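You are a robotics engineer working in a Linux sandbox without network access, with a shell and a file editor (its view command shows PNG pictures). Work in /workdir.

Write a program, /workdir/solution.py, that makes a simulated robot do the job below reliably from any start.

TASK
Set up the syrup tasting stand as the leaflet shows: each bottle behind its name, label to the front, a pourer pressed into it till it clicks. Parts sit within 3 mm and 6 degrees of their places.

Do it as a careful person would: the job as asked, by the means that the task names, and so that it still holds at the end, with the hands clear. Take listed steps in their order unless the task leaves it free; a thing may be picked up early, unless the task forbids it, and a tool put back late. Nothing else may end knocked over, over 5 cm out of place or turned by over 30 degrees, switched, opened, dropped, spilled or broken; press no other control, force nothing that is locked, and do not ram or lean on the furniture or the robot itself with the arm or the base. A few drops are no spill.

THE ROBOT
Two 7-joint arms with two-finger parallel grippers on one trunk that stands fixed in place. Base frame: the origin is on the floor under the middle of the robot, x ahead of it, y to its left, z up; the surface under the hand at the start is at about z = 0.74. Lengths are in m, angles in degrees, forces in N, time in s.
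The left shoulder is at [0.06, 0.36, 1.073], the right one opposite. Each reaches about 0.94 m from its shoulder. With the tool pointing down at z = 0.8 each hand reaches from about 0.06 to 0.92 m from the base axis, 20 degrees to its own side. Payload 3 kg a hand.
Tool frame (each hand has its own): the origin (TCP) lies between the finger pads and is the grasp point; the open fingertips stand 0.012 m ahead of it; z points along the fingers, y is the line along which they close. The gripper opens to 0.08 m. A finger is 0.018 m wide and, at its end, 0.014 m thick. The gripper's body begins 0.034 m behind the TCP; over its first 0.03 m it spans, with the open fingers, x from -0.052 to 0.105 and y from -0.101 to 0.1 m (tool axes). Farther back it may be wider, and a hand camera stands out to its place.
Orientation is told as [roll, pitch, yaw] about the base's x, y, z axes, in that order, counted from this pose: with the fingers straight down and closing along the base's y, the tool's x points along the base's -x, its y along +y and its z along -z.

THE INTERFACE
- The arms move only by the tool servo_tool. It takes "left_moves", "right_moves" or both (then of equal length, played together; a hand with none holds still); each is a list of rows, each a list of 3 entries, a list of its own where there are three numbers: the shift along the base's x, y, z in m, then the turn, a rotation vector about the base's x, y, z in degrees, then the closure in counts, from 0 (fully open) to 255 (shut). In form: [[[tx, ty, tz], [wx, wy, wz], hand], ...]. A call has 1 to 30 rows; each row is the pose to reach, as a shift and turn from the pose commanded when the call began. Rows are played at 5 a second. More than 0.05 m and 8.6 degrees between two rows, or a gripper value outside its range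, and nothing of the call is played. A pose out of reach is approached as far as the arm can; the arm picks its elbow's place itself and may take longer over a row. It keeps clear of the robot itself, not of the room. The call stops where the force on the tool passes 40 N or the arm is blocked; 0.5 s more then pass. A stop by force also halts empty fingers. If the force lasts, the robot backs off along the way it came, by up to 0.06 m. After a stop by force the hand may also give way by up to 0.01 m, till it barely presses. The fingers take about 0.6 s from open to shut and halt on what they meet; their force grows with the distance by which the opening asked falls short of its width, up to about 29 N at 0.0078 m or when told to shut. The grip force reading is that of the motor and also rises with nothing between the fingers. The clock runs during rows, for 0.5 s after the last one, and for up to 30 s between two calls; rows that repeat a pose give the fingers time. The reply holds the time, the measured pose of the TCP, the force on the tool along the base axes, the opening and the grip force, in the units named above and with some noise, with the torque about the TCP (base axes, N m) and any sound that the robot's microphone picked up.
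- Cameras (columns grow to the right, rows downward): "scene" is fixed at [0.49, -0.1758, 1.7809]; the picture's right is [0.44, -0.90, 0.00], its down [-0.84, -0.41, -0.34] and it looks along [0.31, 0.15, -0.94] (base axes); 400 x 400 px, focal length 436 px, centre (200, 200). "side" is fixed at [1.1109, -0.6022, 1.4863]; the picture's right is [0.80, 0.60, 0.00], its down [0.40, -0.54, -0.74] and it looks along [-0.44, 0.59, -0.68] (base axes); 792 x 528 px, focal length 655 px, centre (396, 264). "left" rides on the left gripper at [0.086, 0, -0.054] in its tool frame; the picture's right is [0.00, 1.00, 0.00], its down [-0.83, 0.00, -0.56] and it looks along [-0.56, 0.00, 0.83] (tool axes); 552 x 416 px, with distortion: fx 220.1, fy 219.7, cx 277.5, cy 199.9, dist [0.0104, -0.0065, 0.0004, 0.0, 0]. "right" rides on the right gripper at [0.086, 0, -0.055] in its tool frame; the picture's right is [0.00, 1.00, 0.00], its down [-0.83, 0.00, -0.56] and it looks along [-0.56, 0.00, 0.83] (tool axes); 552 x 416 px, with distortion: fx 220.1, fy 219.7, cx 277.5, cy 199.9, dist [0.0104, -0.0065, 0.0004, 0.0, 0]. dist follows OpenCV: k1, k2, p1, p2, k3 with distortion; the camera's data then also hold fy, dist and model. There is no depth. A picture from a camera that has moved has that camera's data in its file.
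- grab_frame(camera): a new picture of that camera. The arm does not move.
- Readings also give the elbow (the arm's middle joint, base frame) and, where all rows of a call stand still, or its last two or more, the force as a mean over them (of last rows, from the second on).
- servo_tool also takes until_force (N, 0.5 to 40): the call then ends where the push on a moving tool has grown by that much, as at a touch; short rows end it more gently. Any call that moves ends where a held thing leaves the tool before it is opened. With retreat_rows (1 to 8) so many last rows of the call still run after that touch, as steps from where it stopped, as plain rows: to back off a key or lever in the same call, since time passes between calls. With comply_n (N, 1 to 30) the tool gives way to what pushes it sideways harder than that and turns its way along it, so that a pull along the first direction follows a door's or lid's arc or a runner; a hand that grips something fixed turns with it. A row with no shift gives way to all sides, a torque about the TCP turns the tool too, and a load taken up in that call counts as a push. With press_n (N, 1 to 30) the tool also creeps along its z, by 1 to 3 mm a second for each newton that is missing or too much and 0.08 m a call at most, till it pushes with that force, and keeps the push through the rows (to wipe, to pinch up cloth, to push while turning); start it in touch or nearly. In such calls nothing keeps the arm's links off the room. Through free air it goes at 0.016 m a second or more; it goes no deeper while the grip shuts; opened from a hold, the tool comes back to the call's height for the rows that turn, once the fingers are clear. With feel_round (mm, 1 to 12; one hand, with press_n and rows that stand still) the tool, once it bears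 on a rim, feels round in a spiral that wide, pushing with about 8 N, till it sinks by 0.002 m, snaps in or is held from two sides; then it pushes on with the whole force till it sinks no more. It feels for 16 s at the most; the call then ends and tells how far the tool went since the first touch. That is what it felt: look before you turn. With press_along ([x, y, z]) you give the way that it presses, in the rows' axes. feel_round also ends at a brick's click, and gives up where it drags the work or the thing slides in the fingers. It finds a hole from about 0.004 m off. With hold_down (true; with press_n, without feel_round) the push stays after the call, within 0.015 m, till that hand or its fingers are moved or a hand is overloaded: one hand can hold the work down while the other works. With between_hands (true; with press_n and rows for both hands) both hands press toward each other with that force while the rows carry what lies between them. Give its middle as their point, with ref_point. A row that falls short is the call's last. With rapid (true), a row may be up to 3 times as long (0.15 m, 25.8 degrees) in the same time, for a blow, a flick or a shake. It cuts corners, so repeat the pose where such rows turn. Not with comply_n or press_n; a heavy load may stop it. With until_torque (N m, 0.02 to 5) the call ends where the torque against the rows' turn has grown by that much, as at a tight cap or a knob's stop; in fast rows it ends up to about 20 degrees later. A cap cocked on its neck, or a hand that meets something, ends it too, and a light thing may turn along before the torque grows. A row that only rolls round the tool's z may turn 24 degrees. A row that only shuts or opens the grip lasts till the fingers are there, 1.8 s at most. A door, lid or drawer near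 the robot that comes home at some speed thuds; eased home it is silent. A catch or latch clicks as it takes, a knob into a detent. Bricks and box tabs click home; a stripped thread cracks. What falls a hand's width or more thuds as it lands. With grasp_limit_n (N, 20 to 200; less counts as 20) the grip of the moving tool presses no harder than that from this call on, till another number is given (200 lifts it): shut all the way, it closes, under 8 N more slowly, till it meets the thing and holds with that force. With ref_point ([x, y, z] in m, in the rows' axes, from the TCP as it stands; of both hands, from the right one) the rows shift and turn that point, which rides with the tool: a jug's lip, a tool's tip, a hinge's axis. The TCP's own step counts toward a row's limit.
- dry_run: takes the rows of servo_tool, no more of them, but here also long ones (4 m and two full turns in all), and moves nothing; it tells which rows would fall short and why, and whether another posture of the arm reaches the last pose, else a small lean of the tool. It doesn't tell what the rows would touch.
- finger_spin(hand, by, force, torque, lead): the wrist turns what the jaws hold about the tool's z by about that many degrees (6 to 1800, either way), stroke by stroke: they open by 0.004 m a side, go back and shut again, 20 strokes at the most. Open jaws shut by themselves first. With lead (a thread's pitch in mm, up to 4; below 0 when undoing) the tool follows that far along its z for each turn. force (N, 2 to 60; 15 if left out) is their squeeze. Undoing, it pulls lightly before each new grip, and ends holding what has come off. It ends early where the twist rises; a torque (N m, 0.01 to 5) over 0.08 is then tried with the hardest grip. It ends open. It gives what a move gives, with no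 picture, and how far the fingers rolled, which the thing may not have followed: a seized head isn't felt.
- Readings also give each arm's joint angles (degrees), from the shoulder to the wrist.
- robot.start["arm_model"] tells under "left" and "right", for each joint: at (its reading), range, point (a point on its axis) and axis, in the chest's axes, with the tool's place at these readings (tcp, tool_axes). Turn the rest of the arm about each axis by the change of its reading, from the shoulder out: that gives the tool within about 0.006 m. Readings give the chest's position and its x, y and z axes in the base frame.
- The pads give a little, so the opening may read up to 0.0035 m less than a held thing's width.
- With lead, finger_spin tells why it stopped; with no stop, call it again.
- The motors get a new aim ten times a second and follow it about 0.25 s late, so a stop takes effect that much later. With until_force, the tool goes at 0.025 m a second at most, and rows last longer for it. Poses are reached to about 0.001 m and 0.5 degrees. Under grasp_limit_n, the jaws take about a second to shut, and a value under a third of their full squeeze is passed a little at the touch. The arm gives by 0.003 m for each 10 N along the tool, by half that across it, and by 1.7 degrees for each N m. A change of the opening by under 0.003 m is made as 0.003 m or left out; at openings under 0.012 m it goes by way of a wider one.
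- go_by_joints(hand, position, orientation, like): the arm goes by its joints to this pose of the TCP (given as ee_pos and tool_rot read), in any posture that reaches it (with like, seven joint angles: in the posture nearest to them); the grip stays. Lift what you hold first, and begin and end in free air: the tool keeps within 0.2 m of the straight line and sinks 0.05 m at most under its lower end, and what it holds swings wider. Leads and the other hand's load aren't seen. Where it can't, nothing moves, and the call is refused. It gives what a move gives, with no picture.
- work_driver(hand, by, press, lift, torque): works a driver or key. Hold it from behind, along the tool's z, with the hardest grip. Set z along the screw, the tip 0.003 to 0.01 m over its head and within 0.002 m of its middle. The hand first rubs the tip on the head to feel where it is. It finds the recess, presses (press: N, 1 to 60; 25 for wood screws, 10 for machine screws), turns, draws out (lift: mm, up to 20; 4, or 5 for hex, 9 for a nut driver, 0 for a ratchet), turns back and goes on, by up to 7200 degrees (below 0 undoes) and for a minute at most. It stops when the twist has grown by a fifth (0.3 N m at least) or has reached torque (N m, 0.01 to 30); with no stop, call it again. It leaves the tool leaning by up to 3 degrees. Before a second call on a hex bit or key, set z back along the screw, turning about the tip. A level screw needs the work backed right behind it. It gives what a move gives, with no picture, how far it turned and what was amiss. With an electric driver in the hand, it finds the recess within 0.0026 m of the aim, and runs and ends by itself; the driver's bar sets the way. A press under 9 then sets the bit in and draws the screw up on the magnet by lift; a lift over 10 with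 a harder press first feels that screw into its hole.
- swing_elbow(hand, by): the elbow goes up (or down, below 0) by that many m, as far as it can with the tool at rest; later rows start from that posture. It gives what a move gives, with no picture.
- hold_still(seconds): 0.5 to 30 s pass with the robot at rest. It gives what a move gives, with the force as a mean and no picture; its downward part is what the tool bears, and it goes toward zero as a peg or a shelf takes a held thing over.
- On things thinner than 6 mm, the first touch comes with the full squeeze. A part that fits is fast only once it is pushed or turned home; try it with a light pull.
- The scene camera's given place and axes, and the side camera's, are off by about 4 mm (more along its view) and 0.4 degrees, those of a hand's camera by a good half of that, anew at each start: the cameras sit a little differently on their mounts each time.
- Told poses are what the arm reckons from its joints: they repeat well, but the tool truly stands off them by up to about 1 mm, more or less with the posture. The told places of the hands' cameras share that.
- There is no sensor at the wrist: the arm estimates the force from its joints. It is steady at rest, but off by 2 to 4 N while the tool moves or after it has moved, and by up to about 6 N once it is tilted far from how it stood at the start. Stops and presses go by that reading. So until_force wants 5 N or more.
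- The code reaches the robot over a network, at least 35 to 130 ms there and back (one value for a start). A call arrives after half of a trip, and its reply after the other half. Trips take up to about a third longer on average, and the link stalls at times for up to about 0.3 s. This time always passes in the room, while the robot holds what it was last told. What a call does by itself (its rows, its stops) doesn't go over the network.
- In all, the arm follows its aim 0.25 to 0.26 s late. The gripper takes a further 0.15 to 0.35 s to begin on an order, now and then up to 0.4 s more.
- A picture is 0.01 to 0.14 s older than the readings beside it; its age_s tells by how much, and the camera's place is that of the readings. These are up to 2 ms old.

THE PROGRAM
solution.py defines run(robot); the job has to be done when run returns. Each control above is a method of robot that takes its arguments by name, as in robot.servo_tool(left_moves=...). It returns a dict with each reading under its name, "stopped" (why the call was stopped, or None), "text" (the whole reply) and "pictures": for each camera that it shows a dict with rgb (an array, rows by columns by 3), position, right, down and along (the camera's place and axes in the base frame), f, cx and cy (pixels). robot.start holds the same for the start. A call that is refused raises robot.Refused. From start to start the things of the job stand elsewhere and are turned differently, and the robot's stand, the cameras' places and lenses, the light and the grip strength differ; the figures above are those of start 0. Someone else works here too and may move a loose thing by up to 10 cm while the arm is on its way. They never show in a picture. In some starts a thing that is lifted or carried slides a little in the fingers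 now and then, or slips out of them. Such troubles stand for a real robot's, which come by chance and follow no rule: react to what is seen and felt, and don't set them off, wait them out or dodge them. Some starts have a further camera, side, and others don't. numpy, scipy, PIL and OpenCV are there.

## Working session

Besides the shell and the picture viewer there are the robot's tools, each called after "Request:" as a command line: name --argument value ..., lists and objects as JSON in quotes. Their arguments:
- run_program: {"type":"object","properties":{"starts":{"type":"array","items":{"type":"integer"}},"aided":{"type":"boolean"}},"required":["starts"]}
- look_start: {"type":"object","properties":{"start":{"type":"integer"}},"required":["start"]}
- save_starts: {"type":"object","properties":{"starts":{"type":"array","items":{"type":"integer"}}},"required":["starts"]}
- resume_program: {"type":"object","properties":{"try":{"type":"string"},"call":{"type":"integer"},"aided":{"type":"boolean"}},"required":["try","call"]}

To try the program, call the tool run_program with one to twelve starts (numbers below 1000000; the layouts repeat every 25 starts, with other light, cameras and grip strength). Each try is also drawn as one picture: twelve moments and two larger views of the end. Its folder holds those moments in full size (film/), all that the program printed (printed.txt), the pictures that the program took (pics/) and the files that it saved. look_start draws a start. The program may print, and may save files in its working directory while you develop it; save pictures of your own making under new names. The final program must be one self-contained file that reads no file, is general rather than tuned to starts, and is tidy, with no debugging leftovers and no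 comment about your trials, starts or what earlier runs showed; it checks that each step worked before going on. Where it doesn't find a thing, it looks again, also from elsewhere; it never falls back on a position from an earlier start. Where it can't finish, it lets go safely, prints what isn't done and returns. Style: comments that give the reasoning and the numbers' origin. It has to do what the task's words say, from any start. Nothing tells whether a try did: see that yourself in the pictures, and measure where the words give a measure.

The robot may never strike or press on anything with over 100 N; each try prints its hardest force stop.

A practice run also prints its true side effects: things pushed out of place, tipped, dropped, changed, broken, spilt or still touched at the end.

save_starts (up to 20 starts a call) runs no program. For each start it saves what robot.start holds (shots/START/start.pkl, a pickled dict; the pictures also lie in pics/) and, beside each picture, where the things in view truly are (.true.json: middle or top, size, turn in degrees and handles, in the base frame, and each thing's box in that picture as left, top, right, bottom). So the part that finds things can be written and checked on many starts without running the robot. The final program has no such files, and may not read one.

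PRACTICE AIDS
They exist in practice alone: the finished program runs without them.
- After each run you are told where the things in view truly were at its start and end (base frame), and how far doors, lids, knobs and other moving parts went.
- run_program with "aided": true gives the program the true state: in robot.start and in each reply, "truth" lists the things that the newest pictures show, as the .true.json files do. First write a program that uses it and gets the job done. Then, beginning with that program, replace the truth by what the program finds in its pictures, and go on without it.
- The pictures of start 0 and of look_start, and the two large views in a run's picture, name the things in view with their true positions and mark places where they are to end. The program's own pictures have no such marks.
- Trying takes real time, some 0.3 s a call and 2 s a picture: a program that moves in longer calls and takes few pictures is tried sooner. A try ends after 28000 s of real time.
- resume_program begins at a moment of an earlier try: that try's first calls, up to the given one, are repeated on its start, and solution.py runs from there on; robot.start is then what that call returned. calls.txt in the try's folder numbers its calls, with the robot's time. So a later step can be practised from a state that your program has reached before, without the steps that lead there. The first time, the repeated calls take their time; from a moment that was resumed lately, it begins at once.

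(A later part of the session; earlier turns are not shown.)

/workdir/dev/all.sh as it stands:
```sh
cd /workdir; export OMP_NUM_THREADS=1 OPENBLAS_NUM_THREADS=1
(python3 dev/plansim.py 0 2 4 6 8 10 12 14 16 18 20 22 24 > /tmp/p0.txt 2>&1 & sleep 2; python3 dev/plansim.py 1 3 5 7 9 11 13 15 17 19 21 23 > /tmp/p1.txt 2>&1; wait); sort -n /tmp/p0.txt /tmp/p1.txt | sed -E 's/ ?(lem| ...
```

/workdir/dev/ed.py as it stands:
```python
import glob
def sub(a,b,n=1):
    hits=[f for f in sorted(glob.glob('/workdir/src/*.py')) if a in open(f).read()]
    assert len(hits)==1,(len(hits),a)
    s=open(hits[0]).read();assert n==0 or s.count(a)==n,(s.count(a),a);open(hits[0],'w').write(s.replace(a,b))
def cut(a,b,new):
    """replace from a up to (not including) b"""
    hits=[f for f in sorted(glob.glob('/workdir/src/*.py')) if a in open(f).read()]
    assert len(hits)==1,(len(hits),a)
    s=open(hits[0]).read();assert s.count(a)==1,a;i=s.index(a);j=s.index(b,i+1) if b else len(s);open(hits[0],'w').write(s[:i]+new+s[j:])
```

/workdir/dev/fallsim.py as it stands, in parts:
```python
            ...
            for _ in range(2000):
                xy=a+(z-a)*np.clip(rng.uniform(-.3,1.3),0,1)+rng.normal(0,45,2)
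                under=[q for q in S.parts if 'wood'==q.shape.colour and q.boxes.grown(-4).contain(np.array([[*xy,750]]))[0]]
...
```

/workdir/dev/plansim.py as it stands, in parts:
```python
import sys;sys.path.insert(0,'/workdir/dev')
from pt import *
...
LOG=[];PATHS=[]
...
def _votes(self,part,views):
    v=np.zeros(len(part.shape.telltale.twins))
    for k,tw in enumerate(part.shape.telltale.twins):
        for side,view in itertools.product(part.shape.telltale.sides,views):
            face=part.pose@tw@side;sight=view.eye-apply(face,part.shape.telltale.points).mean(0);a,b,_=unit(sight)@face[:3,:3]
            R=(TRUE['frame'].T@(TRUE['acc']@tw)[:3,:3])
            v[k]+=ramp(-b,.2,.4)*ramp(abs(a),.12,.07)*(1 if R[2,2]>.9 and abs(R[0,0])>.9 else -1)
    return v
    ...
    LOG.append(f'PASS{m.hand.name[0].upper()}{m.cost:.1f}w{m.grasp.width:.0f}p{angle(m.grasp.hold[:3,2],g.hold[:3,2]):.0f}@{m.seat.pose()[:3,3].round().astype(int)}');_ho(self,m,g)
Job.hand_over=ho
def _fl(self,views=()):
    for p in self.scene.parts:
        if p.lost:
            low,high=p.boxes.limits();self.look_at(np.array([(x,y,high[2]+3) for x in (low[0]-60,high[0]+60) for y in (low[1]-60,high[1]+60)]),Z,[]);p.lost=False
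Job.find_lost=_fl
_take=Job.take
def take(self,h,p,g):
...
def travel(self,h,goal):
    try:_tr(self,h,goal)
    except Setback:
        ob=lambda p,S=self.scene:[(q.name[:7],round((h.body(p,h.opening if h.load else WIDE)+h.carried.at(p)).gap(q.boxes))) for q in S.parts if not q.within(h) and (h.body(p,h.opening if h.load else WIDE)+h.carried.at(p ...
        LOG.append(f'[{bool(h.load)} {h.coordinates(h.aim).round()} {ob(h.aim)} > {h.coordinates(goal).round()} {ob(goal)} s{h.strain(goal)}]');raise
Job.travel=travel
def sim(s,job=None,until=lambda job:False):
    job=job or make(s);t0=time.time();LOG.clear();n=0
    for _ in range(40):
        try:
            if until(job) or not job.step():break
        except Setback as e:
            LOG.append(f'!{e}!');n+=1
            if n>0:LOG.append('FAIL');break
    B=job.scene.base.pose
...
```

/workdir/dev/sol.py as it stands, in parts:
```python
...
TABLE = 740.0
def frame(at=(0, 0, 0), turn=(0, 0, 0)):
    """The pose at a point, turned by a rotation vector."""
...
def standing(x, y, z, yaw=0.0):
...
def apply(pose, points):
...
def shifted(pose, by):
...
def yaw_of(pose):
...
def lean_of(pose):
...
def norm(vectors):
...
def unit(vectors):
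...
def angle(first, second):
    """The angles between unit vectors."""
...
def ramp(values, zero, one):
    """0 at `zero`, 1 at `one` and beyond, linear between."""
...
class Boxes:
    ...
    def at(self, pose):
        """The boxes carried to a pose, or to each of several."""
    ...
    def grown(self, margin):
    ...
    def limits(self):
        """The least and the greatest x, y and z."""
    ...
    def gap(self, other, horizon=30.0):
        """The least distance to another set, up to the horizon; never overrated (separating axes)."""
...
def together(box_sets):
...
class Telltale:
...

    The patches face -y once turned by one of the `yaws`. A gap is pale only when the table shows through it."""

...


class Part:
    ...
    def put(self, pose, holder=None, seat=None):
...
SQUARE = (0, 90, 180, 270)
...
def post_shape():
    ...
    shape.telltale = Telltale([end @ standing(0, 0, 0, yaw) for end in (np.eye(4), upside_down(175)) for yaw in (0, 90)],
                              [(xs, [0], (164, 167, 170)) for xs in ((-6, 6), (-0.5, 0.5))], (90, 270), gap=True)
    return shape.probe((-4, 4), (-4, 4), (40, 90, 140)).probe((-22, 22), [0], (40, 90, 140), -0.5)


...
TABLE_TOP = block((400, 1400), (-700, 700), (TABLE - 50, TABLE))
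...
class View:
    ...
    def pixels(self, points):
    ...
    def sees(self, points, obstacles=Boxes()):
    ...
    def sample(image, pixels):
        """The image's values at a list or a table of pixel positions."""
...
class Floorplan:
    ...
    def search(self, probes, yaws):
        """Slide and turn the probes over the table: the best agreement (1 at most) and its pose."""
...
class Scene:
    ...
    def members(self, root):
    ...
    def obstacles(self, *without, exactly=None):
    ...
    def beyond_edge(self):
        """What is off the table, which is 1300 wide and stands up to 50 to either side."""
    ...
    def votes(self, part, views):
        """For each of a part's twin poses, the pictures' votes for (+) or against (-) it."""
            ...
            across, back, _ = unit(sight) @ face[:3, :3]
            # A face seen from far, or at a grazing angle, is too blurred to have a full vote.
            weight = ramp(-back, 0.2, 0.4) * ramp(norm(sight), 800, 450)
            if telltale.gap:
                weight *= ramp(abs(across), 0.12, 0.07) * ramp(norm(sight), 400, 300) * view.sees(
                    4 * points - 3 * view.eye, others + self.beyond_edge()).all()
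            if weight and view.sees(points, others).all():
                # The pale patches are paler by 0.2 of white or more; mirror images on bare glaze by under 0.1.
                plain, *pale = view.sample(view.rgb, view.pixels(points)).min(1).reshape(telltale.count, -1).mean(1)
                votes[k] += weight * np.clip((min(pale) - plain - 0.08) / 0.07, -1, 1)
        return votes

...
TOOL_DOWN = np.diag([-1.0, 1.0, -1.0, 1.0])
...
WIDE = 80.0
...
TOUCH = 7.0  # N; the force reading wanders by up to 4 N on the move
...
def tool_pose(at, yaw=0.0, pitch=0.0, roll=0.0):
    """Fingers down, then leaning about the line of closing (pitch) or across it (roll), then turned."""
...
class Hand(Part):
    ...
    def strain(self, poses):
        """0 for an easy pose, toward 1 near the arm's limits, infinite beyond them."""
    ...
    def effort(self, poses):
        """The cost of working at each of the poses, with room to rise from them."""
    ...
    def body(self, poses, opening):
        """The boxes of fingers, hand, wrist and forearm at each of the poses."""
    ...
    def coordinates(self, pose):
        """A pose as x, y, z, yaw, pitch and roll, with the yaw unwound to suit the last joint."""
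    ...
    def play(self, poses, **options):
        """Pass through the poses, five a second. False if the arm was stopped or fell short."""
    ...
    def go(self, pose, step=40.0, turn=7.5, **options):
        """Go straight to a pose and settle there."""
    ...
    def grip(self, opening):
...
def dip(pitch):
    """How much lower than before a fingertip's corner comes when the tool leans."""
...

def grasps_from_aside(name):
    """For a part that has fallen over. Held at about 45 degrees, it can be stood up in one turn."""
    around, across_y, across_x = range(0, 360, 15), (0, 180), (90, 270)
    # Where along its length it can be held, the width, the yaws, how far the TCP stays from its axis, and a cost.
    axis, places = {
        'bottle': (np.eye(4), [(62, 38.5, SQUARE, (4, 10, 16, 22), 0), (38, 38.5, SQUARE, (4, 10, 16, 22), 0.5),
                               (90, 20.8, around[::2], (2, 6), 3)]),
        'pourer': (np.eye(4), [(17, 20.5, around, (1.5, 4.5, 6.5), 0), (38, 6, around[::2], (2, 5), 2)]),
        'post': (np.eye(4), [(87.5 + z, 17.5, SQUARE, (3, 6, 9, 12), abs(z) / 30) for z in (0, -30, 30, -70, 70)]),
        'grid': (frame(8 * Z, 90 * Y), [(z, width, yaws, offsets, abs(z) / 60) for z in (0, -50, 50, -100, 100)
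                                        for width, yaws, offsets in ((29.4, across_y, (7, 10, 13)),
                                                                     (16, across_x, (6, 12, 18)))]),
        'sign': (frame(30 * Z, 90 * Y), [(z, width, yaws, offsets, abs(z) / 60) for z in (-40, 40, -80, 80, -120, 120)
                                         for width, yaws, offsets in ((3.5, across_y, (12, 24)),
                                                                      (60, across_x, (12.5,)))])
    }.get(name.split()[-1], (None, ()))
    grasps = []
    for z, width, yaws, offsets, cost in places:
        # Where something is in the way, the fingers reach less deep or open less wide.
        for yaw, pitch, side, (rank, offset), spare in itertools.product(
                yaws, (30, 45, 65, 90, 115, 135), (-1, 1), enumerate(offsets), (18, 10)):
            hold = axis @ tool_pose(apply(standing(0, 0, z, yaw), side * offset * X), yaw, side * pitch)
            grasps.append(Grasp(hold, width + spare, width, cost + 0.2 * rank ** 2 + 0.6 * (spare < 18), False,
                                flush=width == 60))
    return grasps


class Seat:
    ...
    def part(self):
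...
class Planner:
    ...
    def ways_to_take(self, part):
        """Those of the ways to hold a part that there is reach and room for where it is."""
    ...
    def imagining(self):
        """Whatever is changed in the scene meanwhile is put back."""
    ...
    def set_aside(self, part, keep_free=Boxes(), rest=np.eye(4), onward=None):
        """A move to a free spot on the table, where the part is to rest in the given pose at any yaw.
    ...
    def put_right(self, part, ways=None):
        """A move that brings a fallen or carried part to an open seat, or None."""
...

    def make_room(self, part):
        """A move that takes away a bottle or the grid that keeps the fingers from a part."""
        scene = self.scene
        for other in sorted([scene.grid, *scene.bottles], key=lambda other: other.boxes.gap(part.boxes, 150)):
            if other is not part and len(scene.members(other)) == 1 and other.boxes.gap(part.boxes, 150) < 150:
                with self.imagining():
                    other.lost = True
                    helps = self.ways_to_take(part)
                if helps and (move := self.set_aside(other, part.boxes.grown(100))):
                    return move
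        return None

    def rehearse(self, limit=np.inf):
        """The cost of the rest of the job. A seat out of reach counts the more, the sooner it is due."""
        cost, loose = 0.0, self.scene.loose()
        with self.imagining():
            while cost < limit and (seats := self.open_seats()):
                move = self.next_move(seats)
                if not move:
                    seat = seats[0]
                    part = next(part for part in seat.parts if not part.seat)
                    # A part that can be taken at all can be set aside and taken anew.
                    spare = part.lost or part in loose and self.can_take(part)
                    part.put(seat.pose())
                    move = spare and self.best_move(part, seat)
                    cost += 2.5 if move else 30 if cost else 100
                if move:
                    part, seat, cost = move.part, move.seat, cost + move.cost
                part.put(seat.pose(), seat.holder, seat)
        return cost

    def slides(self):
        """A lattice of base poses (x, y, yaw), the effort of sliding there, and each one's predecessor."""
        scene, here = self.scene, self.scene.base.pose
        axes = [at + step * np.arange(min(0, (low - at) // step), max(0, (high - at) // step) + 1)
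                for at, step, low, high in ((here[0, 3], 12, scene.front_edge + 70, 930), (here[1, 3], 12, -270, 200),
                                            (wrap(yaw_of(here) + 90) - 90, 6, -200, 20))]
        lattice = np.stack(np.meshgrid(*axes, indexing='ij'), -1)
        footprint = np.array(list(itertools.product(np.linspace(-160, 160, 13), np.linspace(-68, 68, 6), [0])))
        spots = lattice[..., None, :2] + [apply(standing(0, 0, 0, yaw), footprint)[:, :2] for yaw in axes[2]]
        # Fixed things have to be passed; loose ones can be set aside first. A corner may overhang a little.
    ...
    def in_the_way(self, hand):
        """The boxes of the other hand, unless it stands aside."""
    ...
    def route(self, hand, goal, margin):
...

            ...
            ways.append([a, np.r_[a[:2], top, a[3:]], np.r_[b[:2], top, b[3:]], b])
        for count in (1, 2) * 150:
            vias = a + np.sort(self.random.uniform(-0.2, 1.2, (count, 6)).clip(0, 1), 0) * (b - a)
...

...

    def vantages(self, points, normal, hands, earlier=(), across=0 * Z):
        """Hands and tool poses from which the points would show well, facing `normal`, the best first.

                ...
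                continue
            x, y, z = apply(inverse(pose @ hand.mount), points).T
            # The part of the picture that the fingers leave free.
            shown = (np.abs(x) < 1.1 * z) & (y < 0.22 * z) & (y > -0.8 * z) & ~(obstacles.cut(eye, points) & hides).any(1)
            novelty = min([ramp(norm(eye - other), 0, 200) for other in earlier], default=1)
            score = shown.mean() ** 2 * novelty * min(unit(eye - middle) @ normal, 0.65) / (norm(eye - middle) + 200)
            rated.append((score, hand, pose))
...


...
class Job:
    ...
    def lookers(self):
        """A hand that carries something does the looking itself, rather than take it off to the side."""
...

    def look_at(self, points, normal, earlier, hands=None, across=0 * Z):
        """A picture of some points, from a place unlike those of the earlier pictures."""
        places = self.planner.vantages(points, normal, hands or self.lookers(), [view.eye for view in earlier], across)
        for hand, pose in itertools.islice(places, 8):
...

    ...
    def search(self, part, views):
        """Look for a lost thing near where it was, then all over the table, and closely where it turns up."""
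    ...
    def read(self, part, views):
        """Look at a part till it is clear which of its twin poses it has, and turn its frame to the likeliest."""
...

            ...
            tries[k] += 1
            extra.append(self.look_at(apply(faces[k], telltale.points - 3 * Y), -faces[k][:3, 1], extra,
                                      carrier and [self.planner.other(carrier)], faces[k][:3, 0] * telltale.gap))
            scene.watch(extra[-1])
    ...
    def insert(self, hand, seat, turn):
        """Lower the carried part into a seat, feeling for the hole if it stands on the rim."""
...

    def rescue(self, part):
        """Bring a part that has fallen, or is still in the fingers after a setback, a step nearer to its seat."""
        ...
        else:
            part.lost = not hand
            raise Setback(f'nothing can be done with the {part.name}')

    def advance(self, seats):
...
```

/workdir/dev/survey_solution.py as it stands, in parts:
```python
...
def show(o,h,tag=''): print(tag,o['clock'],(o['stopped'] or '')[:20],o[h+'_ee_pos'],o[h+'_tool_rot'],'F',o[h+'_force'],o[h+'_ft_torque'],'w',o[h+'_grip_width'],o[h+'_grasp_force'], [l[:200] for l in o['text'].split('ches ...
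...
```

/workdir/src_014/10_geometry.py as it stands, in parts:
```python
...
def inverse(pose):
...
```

```bash
cd /workdir && cat > dev/slips.py <<'E'
import re,glob,sys,numpy as np
for f in sorted(sum((glob.glob(f'/workdir/runs/{p}*/log.txt') for p in sys.argv[1:]),[])):
    L=open(f).read().splitlines();take=None;rows=[]
    for l in L:
        if m:=re.search(r'\] +take (\w+) (.*?) G',l): take=m[2];rows=[];w0=None
        if (m:=re.match(r'\[ *\d+ +([\d.]+)\] +> servo (\w) (\d+)r.*?\[([^\]]*)\] \[[^\]]*\] F \[[^\]]*\] w([\d.]+)(.*)',l)) and take:
            t,p,w=float(m[1]),np.array(m[4].split(),float),float(m[5])
            rows.append((t,p,w,int(m[3])))
            if 'left the tool' in m[6]:
                k=max(i for i,r in enumerate(rows[:-1]) if r[3]==1)
                print(f.split('/')[-2],take,f'after {t-rows[k][0]:.1f}s, call {len(rows)-1-k} ({t-rows[-2][0]:.1f}s of {rows[-1][3]}r): up {p[2]-rows[k][1][2]:.0f} away {np.linalg.norm((p-rows[k][1])[:2]):.0f} w{w}');take=None
E
python3 dev/slips.py 01
```

```text
012_start7 lemon bottle after 59.0s, call 20 (4.1s of 18r): up 48 away 145 w21.3
013_start0 rose bottle after 3.7s, call 2 (1.2s of 8r): up 100 away 18 w0.0
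013_start4 rose bottle after 2.4s, call 1 (2.4s of 10r): up 64 away 0 w21.1
014_start31 caramel bottle after 2.1s, call 1 (2.1s of 10r): up 61 away 1 w19.3
014_start33 mint bottle after 2.6s, call 1 (2.6s of 10r): up 63 away 0 w28.3
014_start37 drip grid after 4.5s, call 2 (2.7s of 7r): up 166 away 1 w0.0
014_start43 rose bottle after 6.2s, call 3 (1.5s of 11r): up 221 away 141 w0.0
014_start44 mint bottle after 8.9s, call 4 (1.3s of 6r): up 81 away 359 w0.0
015_start31 drip grid after 3.0s, call 2 (1.2s of 7r): up 122 away 1 w0.0
016_start33 rose bottle after 1.8s, call 1 (1.8s of 10r): up 46 away 0 w0.0
016_start33 rose bottle after 2.3s, call 1 (2.3s of 9r): up 50 away 3 w0.0
016_start33 rose bottle after 1.4s, call 1 (1.4s of 10r): up 31 away 1 w20.3
016_start33 pourer after 6.4s, call 3 (2.1s of 12r): up 184 away 247 w0.0
```

```bash
cd /workdir && cat > /tmp/e.py <<'E'
import sys;sys.path.insert(0,'/workdir/dev')
from ed import *
cut('def grasps_from_aside(name):','        # Where something is in the way','''def grasps_from_aside(name):
    """For a part that has fallen over. Held at about 45 degrees, it can be stood up in one turn."""
    around, across_y, across_x = range(0, 360, 15), (0, 180), (90, 270)
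    # Where it can be held: a pose on its axis, the width, the yaws, how far the TCP stays off the axis, and a cost.
    places = {
        'bottle': [(frame(62 * Z), 38.5, SQUARE, (4, 10, 16, 22), 0), (frame(38 * Z), 38.5, SQUARE, (4, 10, 16, 22), 0.5),
                   (frame(90 * Z), 20.8, around[::2], (2, 6), 3)],
        'pourer': [(frame(17 * Z), 20.5, around, (1.5, 4.5, 6.5), 0), (frame(38 * Z), 6, around[::2], (2, 5), 2),
                   (frame((0, -3, 31), 90 * Y), 61, across_x, (2, 6), 2)],
        'post': [(frame((87.5 + z) * Z), 17.5, SQUARE, (3, 6, 9, 12), abs(z) / 30) for z in (0, -30, 30, -70, 70)],
        'grid': [(frame((x, 0, 8), 90 * Y), *side, abs(x) / 60) for x in (0, -50, 50, -100, 100)
                 for side in ((29.4, across_y, (7, 10, 13)), (16, across_x, (6, 12, 18)))],
        'sign': [(frame((x, 0, 30), 90 * Y), *side, abs(x) / 60) for x in (-40, 40, -80, 80, -120, 120)
                 for side in ((3.5, across_y, (12, 24)), (60, across_x, (12.5,)))]}
    grasps = []
    for place, width, yaws, offsets, cost in places.get(name.split()[-1], ()):
''')
sub("hold = axis @ tool_pose(apply(standing(0, 0, z, yaw), side * offset * X), yaw, side * pitch)","hold = place @ standing(0, 0, 0, yaw) @ tool_pose(side * offset * X, 0, side * pitch)")
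sub("flush=width == 60))","flush=name == 'sign' and width == 60))")
cut('    def make_room(self, part):','    def rehearse(','''    def make_room(self, part):
        """A move that takes away one of the things that keep the fingers from a part, or None."""
        scene, moves = self.scene, {}
        with self.imagining():
            for other in sorted(scene.kit, key=lambda other: other.boxes.gap(part.boxes, 120)):
                if other is part or len(scene.members(other)) > 1 or other.boxes.gap(part.boxes, 120) == 120:
                    continue
                # What is due anyway goes to its seat. Only a bottle or the grid can wait on the table.
                if other not in self.homes:
                    moves[other] = self.set_aside(other, part.boxes.grown(100))
                elif not other.seat and other not in scene.unread:
                    moves[other] = self.put_right(other)
            # The nearest things are thought away till there is room; the last of them has to go.
            for other in filter(moves.get, moves):
                other.lost = True
                if self.ways_to_take(part):
                    return moves[other]
        return None

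    def drag(self, part):
        """How shut fingertips can drag a part to where it can be taken: the hand, its pose and the shift; or None."""
        scene, bulk = self.scene, part.shape.boxes.halves.prod(1).argmax()
        others, pose, half = scene.obstacles(part), part.boxes.poses[bulk], part.boxes.halves[bulk]
        tools = [(abs(share) + pitch / 60, tool_pose(
            apply(pose, share * (half - half.min()) * (half == half.max())) + (half.min() + 12 + dip(pitch)) * Z, yaw, pitch))
            for share, yaw, pitch in itertools.product((0, -0.5, 0.5, -0.9, 0.9), range(0, 360, 20), (0, 25, 45))]
        costs, tools = np.array([cost for cost, _ in tools]), np.array([tool for _, tool in tools])
        middle, lying = part.boxes.limits().mean(0), part.shape.lying(part.pose)
        lying = standing(*middle[:2], TABLE, yaw_of(part.pose @ inverse(lying))) @ lying
        sinks = (middle - part.shape.boxes.at(lying).limits().mean(0))[2] * Z
        for length, heading in itertools.product((50, 90, 140, 200), self.random.permutation(range(0, 360, 20))):
            shift = apply(standing(0, 0, 0, heading), length * X)
            shifts, end = np.array([frame(share * shift) for share in np.linspace(0, 1, 9)]), shifted(lying, shift)
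            boxes = part.shape.boxes.at(end)
            if (boxes.gap(others + scene.beyond_edge()) < 12
                    or part.boxes.at(shifts).gap(others) < min(part.boxes.gap(others), 0) - 2):
                continue
            with self.imagining():
                part.put(end)
                if sum(map(len, self.ways_to_take(part).values())) < 4:
                    continue
            options = [(cost, hand, tool) for hand in self.hands for cost, tool in zip(
                costs + hand.effort(tools) + hand.effort(frame(shift) @ tools), tools) if np.isfinite(cost)]
            for _, hand, tool in sorted(options, key=lambda option: option[0]):
                way = [*shifts @ tool, shifted(tool, shift - sinks), shifted(tool, 25 * Z)]
                if hand.body(way, 0).gap(others) >= 2 and hand.body(shifted(tool, 50 * Z), WIDE).gap(others) >= 8:
                    return hand, tool, shift
        return None

''')
sub('''    def rescue(self, part):''','''    def drag(self, part, hand, tool, shift):
        """Press the shut fingertips on a part and draw it along: the pads grip better than the table."""
        self.travel(hand, shifted(tool, 50 * Z))
        hand.grip(0)
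        hand.go(shifted(tool, -10 * Z), step=4, until_force=TOUCH)
        start = hand.aim
        hand.play([shifted(start, share * shift) for share in np.linspace(0, 1, 22)], press_n=8, press_along=[0, 0, -1])
        part.put(shifted(part.pose, (hand.pose - start)[:3, 3] * (1, 1, 0)))
        part.lost = True
        hand.go(shifted(hand.pose, 50 * Z), step=8)

    def rescue(self, part):''')
sub('''        else:
            part.lost = not hand
''','''        elif not hand and (stroke := planner.drag(part)):
            self.drag(part, *stroke)
        else:
            part.lost = not hand
''')
E
python3 /tmp/e.py; python3 - <<'E'
s=open('dev/plansim.py').read()
s=s.replace("Job.hand_over=ho\n","""Job.hand_over=ho
_dr=Job.drag
def dr(self,part,h,tool,shift):
    h.want=0;LOG.append(f'DRAG{shift.round()}p{lean_of(tool@TOOL_DOWN):.0f}');_dr(self,part,h,tool,shift);l=part.shape.lying(part.pose)
    part.local=standing(*part.boxes.limits().mean(0)[:2],TABLE,yaw_of(part.pose@inverse(l)))@l
Job.drag=dr
""")
s=s.replace("self.look_at(np.array([(x,y,high[2]+3) for x in (low[0]-60,high[0]+60) for y in (low[1]-60,high[1]+60)]),Z,[]);p.lost=False","self.look_at(np.array([(x,y,high[2]+3) for x in (low[0]-60,high[0]+60) for y in (low[1]-60,high[1]+60)]),Z,[]);p.lost=False")
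open('dev/plansim.py','w').write(s)
s=open('dev/fallsim.py').read()
s=s.replace("np.clip(rng.uniform(-.3,1.3),0,1)","np.clip(rng.uniform(-1.3,1.2),0,1)")
open('dev/fallsim.py','w').write(s)
E
(timeout 550 python3 dev/fallsim.py pourer 4 1 2 3 4 5 > /tmp/f1.txt 2>&1 &  timeout 550 sh -c 'python3 dev/fallsim.py post 3 1 2 3; python3 dev/fallsim.py sign 3 1 2 3' > /tmp/f2.txt 2>&1; wait); cat /tmp/f1.txt /tmp/f2.txt | sed 's/ ([-0-9,]*)$//; s/@\[[^]]*\]//g' | cut -c1-250
```

```text
  table(595,-297,90) gap 2 1 2s PASSR8.7w20p90 pouL0.0
  pourer block(670,-324,105) gap 11 1 4s pouR0.0^193 PASSR8.5w20p90 [False [ 530.  560. 1050.   -0.    0.    0.] [] > [ 591. -251.  936.    0.    0.  -45.] [] s[0.]] !the left hand has no free way! FAIL
  table(699,-460,96) gap 30 1 1s PASSR10.0w20p90 [False [ 530.  560. 1050.   -0.    0.    0.] [] > [ 591. -250.  935.  -15.  -12.  -43.] [] s[0.]] !the left hand has no free way! FAIL
  pourer block(663,-328,-94) gap 16 1 5s LAY-pouR5.0p90 PASSR8.1w20p90 pouL0.0
  table(575,-383,-144) gap 4 2 4s !nothing can be done with the pourer! FAIL
  table(548,-332,31) gap 15 2 2s PASSR9.8w20p90 pouL0.0^166
  base(699,-98,-156) gap 15 2 5s PARK-minR0.9 !there is no place to look from! FAIL
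  base(687,-89,110) gap 8 2 16s !nothing can be done with the pourer! FAIL
  pourer block(689,-219,-135) gap 5 3 9s DRAG[69. 58.  0.]p0 PASSR6.7w20p90 pouL0.0
  base(666,-57,-59) gap 14 3 26s PARK-graL1.1 PARK-minL1.3 PARK-carR1.1 PARK-rosL1.2 PASSL10.9w20p90 pouR0.3^163 rosL0.0 minL0.0 graL0.0 carR0.9 pouR0.0
  pourer block(707,-325,-152) gap 1 3 9s DRAG[-16. -89.   0.]p0 LAY-pouR4.2p90 PASSR8.1w20p90 pouL0.0
  base(619,-166,93) gap 2 3 16s PARK-carR1.2 PARK-graL1.1 PASSL9.9w20p90 pouR0.3^160 graL0.0 carR0.0 pouR0.0
  pourer block(594,-264,137) gap 30 4 2s PASSR9.3w20p107 pouL0.5^162
  base(668,139,152) gap 11 4 5s LAY-pouL4.1p90 PASSL7.1w20p90 pouR0.0
  pourer block(639,-311,-55) gap 30 4 2s PASSR7.3w20p90 pouL0.0^151
  table(759,-298,163) gap 30 4 5s DRAG[  9. -49.   0.]p0 PASSR7.2w20p90 pouL0.0^162
  base(661,-198,-41) gap 3 5 1s PASSR9.9w20p100 pouL0.5^181
  pourer block(614,-319,47) gap 30 5 1s PASSR8.7w20p100 pouL0.5^196
  pourer block(638,-322,89) gap 30 5 2s PASSR8.6w20p90 pouL0.2^202
  pourer block(640,-322,5) gap 30 5 2s PASSR9.0w20p90 pouL0.2^184
  table(799,-301,152) gap 22 1 5s PASSR7.7w18p100 READ PASSR7.3w18p80 posL0.2^201
  table(761,69,10) gap 17 1 8s DRAG[38. 32.  0.]p0 PASSL9.2w18p110 READ !there is no place to look from! FAIL
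  post block(860,-355,73) gap 30 1 4s PASSR6.9w18p65 READ !it does not show which way round the post is! FAIL
  post block(839,-321,-114) gap 30 2 3s PASSR6.2w18p70 READ PASSR5.6w18p70 posL0.5^185
  table(769,-423,38) gap 9 2 3s PASSR6.2w18p70 READ PASSR7.0w18p100 posL0.2
  table(763,-5,-128) gap 4 2 4s DRAG[-9. 49.  0.]p0 PASSL7.0w18p70 READ posR0.5^205
  post block(817,-278,-149) gap 3 3 3s PASSR5.8w18p70 READ posL0.5 [True [771. -55. 906.  90.  47.   0.] [] > [ 660. -156.  940.   -1.  -20.    0.] [('caramel', 16)] s[0.]] !the left hand has no free way! FAIL
  table(750,-93,-10) gap 30 3 3s PASSR4.9w18p70 READ PASSR7.0w18p100 posL0.2
  post block(817,-285,-100) gap 8 3 3s PASSR7.2w18p80 READ PASSR5.2w18p70 posL0.5
  table(799,113,-76) gap 26 1 3s DRAG[-24. 138.   0.]p25 PASSL8.8w60p90 sigR0.4
  sign rest(835,303,101) gap 30 1 2s PASSL7.9w60p90 sigR0.4
  sign rest(849,280,-65) gap 15 1 1s PASSL8.7w60p90 sigR0.4
  sign rest(819,161,-114) gap 19 2 1s PASSL7.1w60p90 sigR0.0
  table(780,36,107) gap 11 2 1s PASSL8.5w60p90 sigR0.0
  table(734,39,168) gap 0 2 1s !nothing can be done with the sign! FAIL
  table(768,166,-10) gap 6 3 3s DRAG[-9. 49.  0.]p25 PASSL7.1w60p90 [False [ 530. -560. 1050.    0.    0.    0.] [] > [603. 263. 927. -11.   0.  45.] [] s[0.03]] !the right hand has no free way! FAIL
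  sign rest(856,297,-105) gap 30 3 1s PASSL8.1w60p90 sigR0.3
  sign rest(872,338,-93) gap 30 3 2s DRAG[-90.   0.   0.]p25 PASSL6.5w60p90 [False [ 530. -560. 1050.    0.    0.    0.] [] > [603. 263. 927. -11.   0.  45.] [] s[0.03]] !the right hand has no free way! FAIL
```

```bash
cd /workdir && cat > /tmp/e.py <<'E'
import sys;sys.path.insert(0,'/workdir/dev')
from ed import *
sub("The patches face -y once turned by one of the `yaws`. A gap is pale only when the table shows through it.",
    "The patches face -y once turned by one of the `yaws`. If the second is a `gap`, it is only as pale as what\n    lies behind it, which the further patches show.")
sub("[(xs, [0], (164, 167, 170)) for xs in ((-6, 6), (-0.5, 0.5))], (90, 270), gap=True)",
    "[((x - w, x + w), [0], (164, 167, 170)) for x, w in ((0, 6), (0, 0.5), (-14, 1), (14, 1))],\n                              (90, 270), gap=True)")
cut('''            # A face seen from far, or at a grazing''','''                votes[k] +=''','''            # A face seen from far, or at a grazing angle, is too blurred to have a full vote.
            weight = ramp(-back, 0.2, 0.4) * ramp(norm(sight), 800, 450)
            if weight and view.sees(points, others).all():
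                plain, *pale = view.sample(view.rgb, view.pixels(points)).min(1).reshape(telltale.count, -1).mean(1)
                if telltale.gap:
                    weight = (ramp(-back, 0.45, 0.55) * ramp(abs(across), 0.12, 0.07) * ramp(norm(sight), 400, 300)
                              * ramp(min(pale[1:]) - plain, 0.12, 0.2))
                # The pale patches are paler by 0.2 of white or more; mirror images on bare glaze by under 0.1.
''')
cut('    def vantages(self, points','            x, y, z = apply(inverse(pose @ hand.mount)','''    def vantages(self, points, normal, hands, earlier=(), gap=None):
        """Hands and tool poses from which the points would show well, facing `normal`, the best first.

        To look through a gap, the eye stays in the y-z plane of the `gap`'s pose."""
        middle, rated = np.mean(points, 0), []
        obstacles = self.scene.obstacles(*hands) + TABLE_TOP + together(
            hand.body(hand.pose, hand.opening) for hand in self.hands if hand.load and hand not in hands)
        # What the points lie in does not hide them.
        hides = ~obstacles.cut(middle, middle[None] + 0.01)[0]
        about, yaws, pitches = ((frame(middle), range(0, 360, 20), (0, 20)) if gap is None else
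                                (frame(middle - gap[:3, 3]) @ gap, (90, 270), range(-10, 41, 10)))
        for hand, yaw, pitch, height, slant in itertools.product(
                hands, yaws, pitches, (140, 190, 250, 320) if gap is None else (70, 110, 150), (15, 28, 40)):
            eye = apply(about @ standing(0, 0, height, yaw), -height * np.tan(np.radians(slant + pitch)) * X)
            pose = about @ tool_pose((0, 0, 0), yaw, -pitch)
            pose[:3, 3] += eye - apply(pose, hand.mount[:3, 3])
            if not hand.strain(pose)[0] < 0.7 or angle(pose[:3, 2], -Z) > 70 or eye[2] < middle[2] + 25:
                continue
''')
sub("def look_at(self, points, normal, earlier, hands=None, across=0 * Z):","def look_at(self, points, normal, earlier, hands=None, gap=None):")
sub("[view.eye for view in earlier], across)","[view.eye for view in earlier], gap)")
sub("min(unit(eye - middle) @ normal, 0.65) / (norm(eye - middle) + 200)","min(facing, 0.65) / (norm(eye - middle) + 200)")
sub("            novelty = min(","            facing = unit(eye - middle) @ normal if gap is None else abs(unit(eye - middle) @ normal)\n            novelty = min(")
sub("carrier and [self.planner.other(carrier)], faces[k][:3, 0] * telltale.gap))","carrier and [self.planner.other(carrier)], faces[k] if telltale.gap else None))")
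sub("apply(faces[k], telltale.points - 3 * Y)","apply(faces[k], telltale.points)")
sub('''        for count in (1, 2) * 150:''','''        # A leaning hand comes and goes best along its fingers.
        for out, back in itertools.product((0, 60, 120), (0, 60, 120, 200)):
            ways.append([a, a - np.r_[out * start[:3, 2], 0, 0, 0], b - np.r_[back * goal[:3, 2], 0, 0, 0], b])
        for count in (1, 2) * 150:''')
E
python3 /tmp/e.py; python3 - <<'E'
s=open('dev/plansim.py').read()
s=s.replace("ramp(-b,.2,.4)*ramp(abs(a)","ramp(-b,.45,.55)*ramp(abs(a)")
s=s.replace("s{h.strain(goal)}]')","s{h.strain(goal)} o{h.body(goal,h.opening if h.load else WIDE).gap(self.planner.in_the_way(h)):.0f}]')")
s=s.replace("def sim(s,","""_la=Job.look_at
def la(self,pts,n,e,hands=None,gap=None):
    try: return _la(self,pts,n,e,hands,gap)
    except Setback:
        V=list(self.planner.vantages(pts,n,hands or self.lookers(),[v.eye for v in e],gap));LOG.append(f'[{len(V)} places {[(h.name,h.coordinates(h.aim).round(),h.coordinates(p).round()) for h,p in V[:2]]}]');raise
Job.look_at=la
def sim(s,""")
open('dev/plansim.py','w').write(s)
E
(timeout 550 python3 dev/fallsim.py pourer 4 1 2 > /tmp/f1.txt 2>&1 &  timeout 550 sh -c 'python3 dev/fallsim.py post 3 1 2 3; python3 dev/fallsim.py sign 3 3' > /tmp/f2.txt 2>&1; wait); cat /tmp/f1.txt /tmp/f2.txt | sed 's/ ([-0-9,]*)$//; s/@\[[^]]*\]//g' | cut -c1-450
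```

```text
  table(595,-297,90) gap 2 1 1s PASSR8.7w20p90 pouL0.0
  pourer block(670,-324,105) gap 11 1 4s pouR0.0^193 PASSR8.5w20p90 [False [ 530.  560. 1050.   -0.    0.    0.] [] > [ 591. -251.  936.    0.    0.  -45.] [] s[0.] o-9] !the left hand has no free way! FAIL
  table(699,-460,96) gap 30 1 1s PASSR10.0w20p90 [False [ 530.  560. 1050.   -0.    0.    0.] [] > [ 591. -250.  935.  -15.  -12.  -43.] [] s[0.] o-10] !the left hand has no free way! FAIL
  pourer block(663,-328,-94) gap 16 1 5s LAY-pouR5.0p90 PASSR8.1w20p90 pouL0.0
  table(575,-383,-144) gap 4 2 5s !nothing can be done with the pourer! FAIL
  table(548,-332,31) gap 15 2 2s PASSR9.8w20p90 pouL0.0^166
  base(699,-98,-156) gap 15 2 6s PARK-minR0.9 [520 places [('left', array([ 530.,  560., 1050.,   -0.,    0.,    0.]), array([574., 120., 959.,  -0., -20.,   0.])), ('left', array([ 530.,  560., 1050.,   -0.,    0.,    0.]), array([578., 101., 959.,  20., -20.,   0.]))]] !there is no place to look from! FAIL
  base(687,-89,110) gap 8 2 17s !nothing can be done with the pourer! FAIL
  table(799,-301,152) gap 22 1 5s PASSR7.7w18p100 READ PASSR7.3w18p80 READ posL0.2^201
  table(761,69,10) gap 17 1 7s DRAG[38. 32.  0.]p0 PASSL9.2w18p110 READ PASSL8.0w18p90 READ posR0.6^152
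  post block(860,-355,73) gap 30 1 4s PASSR6.9w18p65 READ PASSR8.3w18p95 READ PASSR10.0w18p95 STRAIN posL0.8^262
  post block(839,-321,-114) gap 30 2 4s PASSR6.2w18p70 READ PASSR5.6w18p70 posL0.5^185
  table(769,-423,38) gap 9 2 3s PASSR6.2w18p70 READ PASSR7.0w18p100 posL0.2
  table(763,-5,-128) gap 4 2 3s DRAG[-9. 49.  0.]p0 PASSL7.0w18p70 READ posR0.5^205
  post block(817,-278,-149) gap 3 3 2s PASSR5.8w18p70 READ posL0.5^151
  table(750,-93,-10) gap 30 3 2s PASSR4.9w18p70 READ PASSR7.0w18p100 posL0.2
  post block(817,-285,-100) gap 8 3 3s PASSR7.2w18p80 READ PASSR5.2w18p70 posL0.5^176
  table(768,166,-10) gap 6 3 2s DRAG[-9. 49.  0.]p25 PASSL7.1w60p90 [False [ 530. -560. 1050.    0.    0.    0.] [] > [603. 263. 927. -11.   0.  45.] [] s[0.03] o-9] !the right hand has no free way! FAIL
  sign rest(856,297,-105) gap 30 3 1s PASSL8.1w60p90 sigR0.3
  sign rest(872,338,-93) gap 30 3 2s DRAG[-90.   0.   0.]p25 PASSL6.5w60p90 [False [ 530. -560. 1050.    0.    0.    0.] [] > [603. 263. 927. -11.   0.  45.] [] s[0.03] o-9] !the right hand has no free way! FAIL
```

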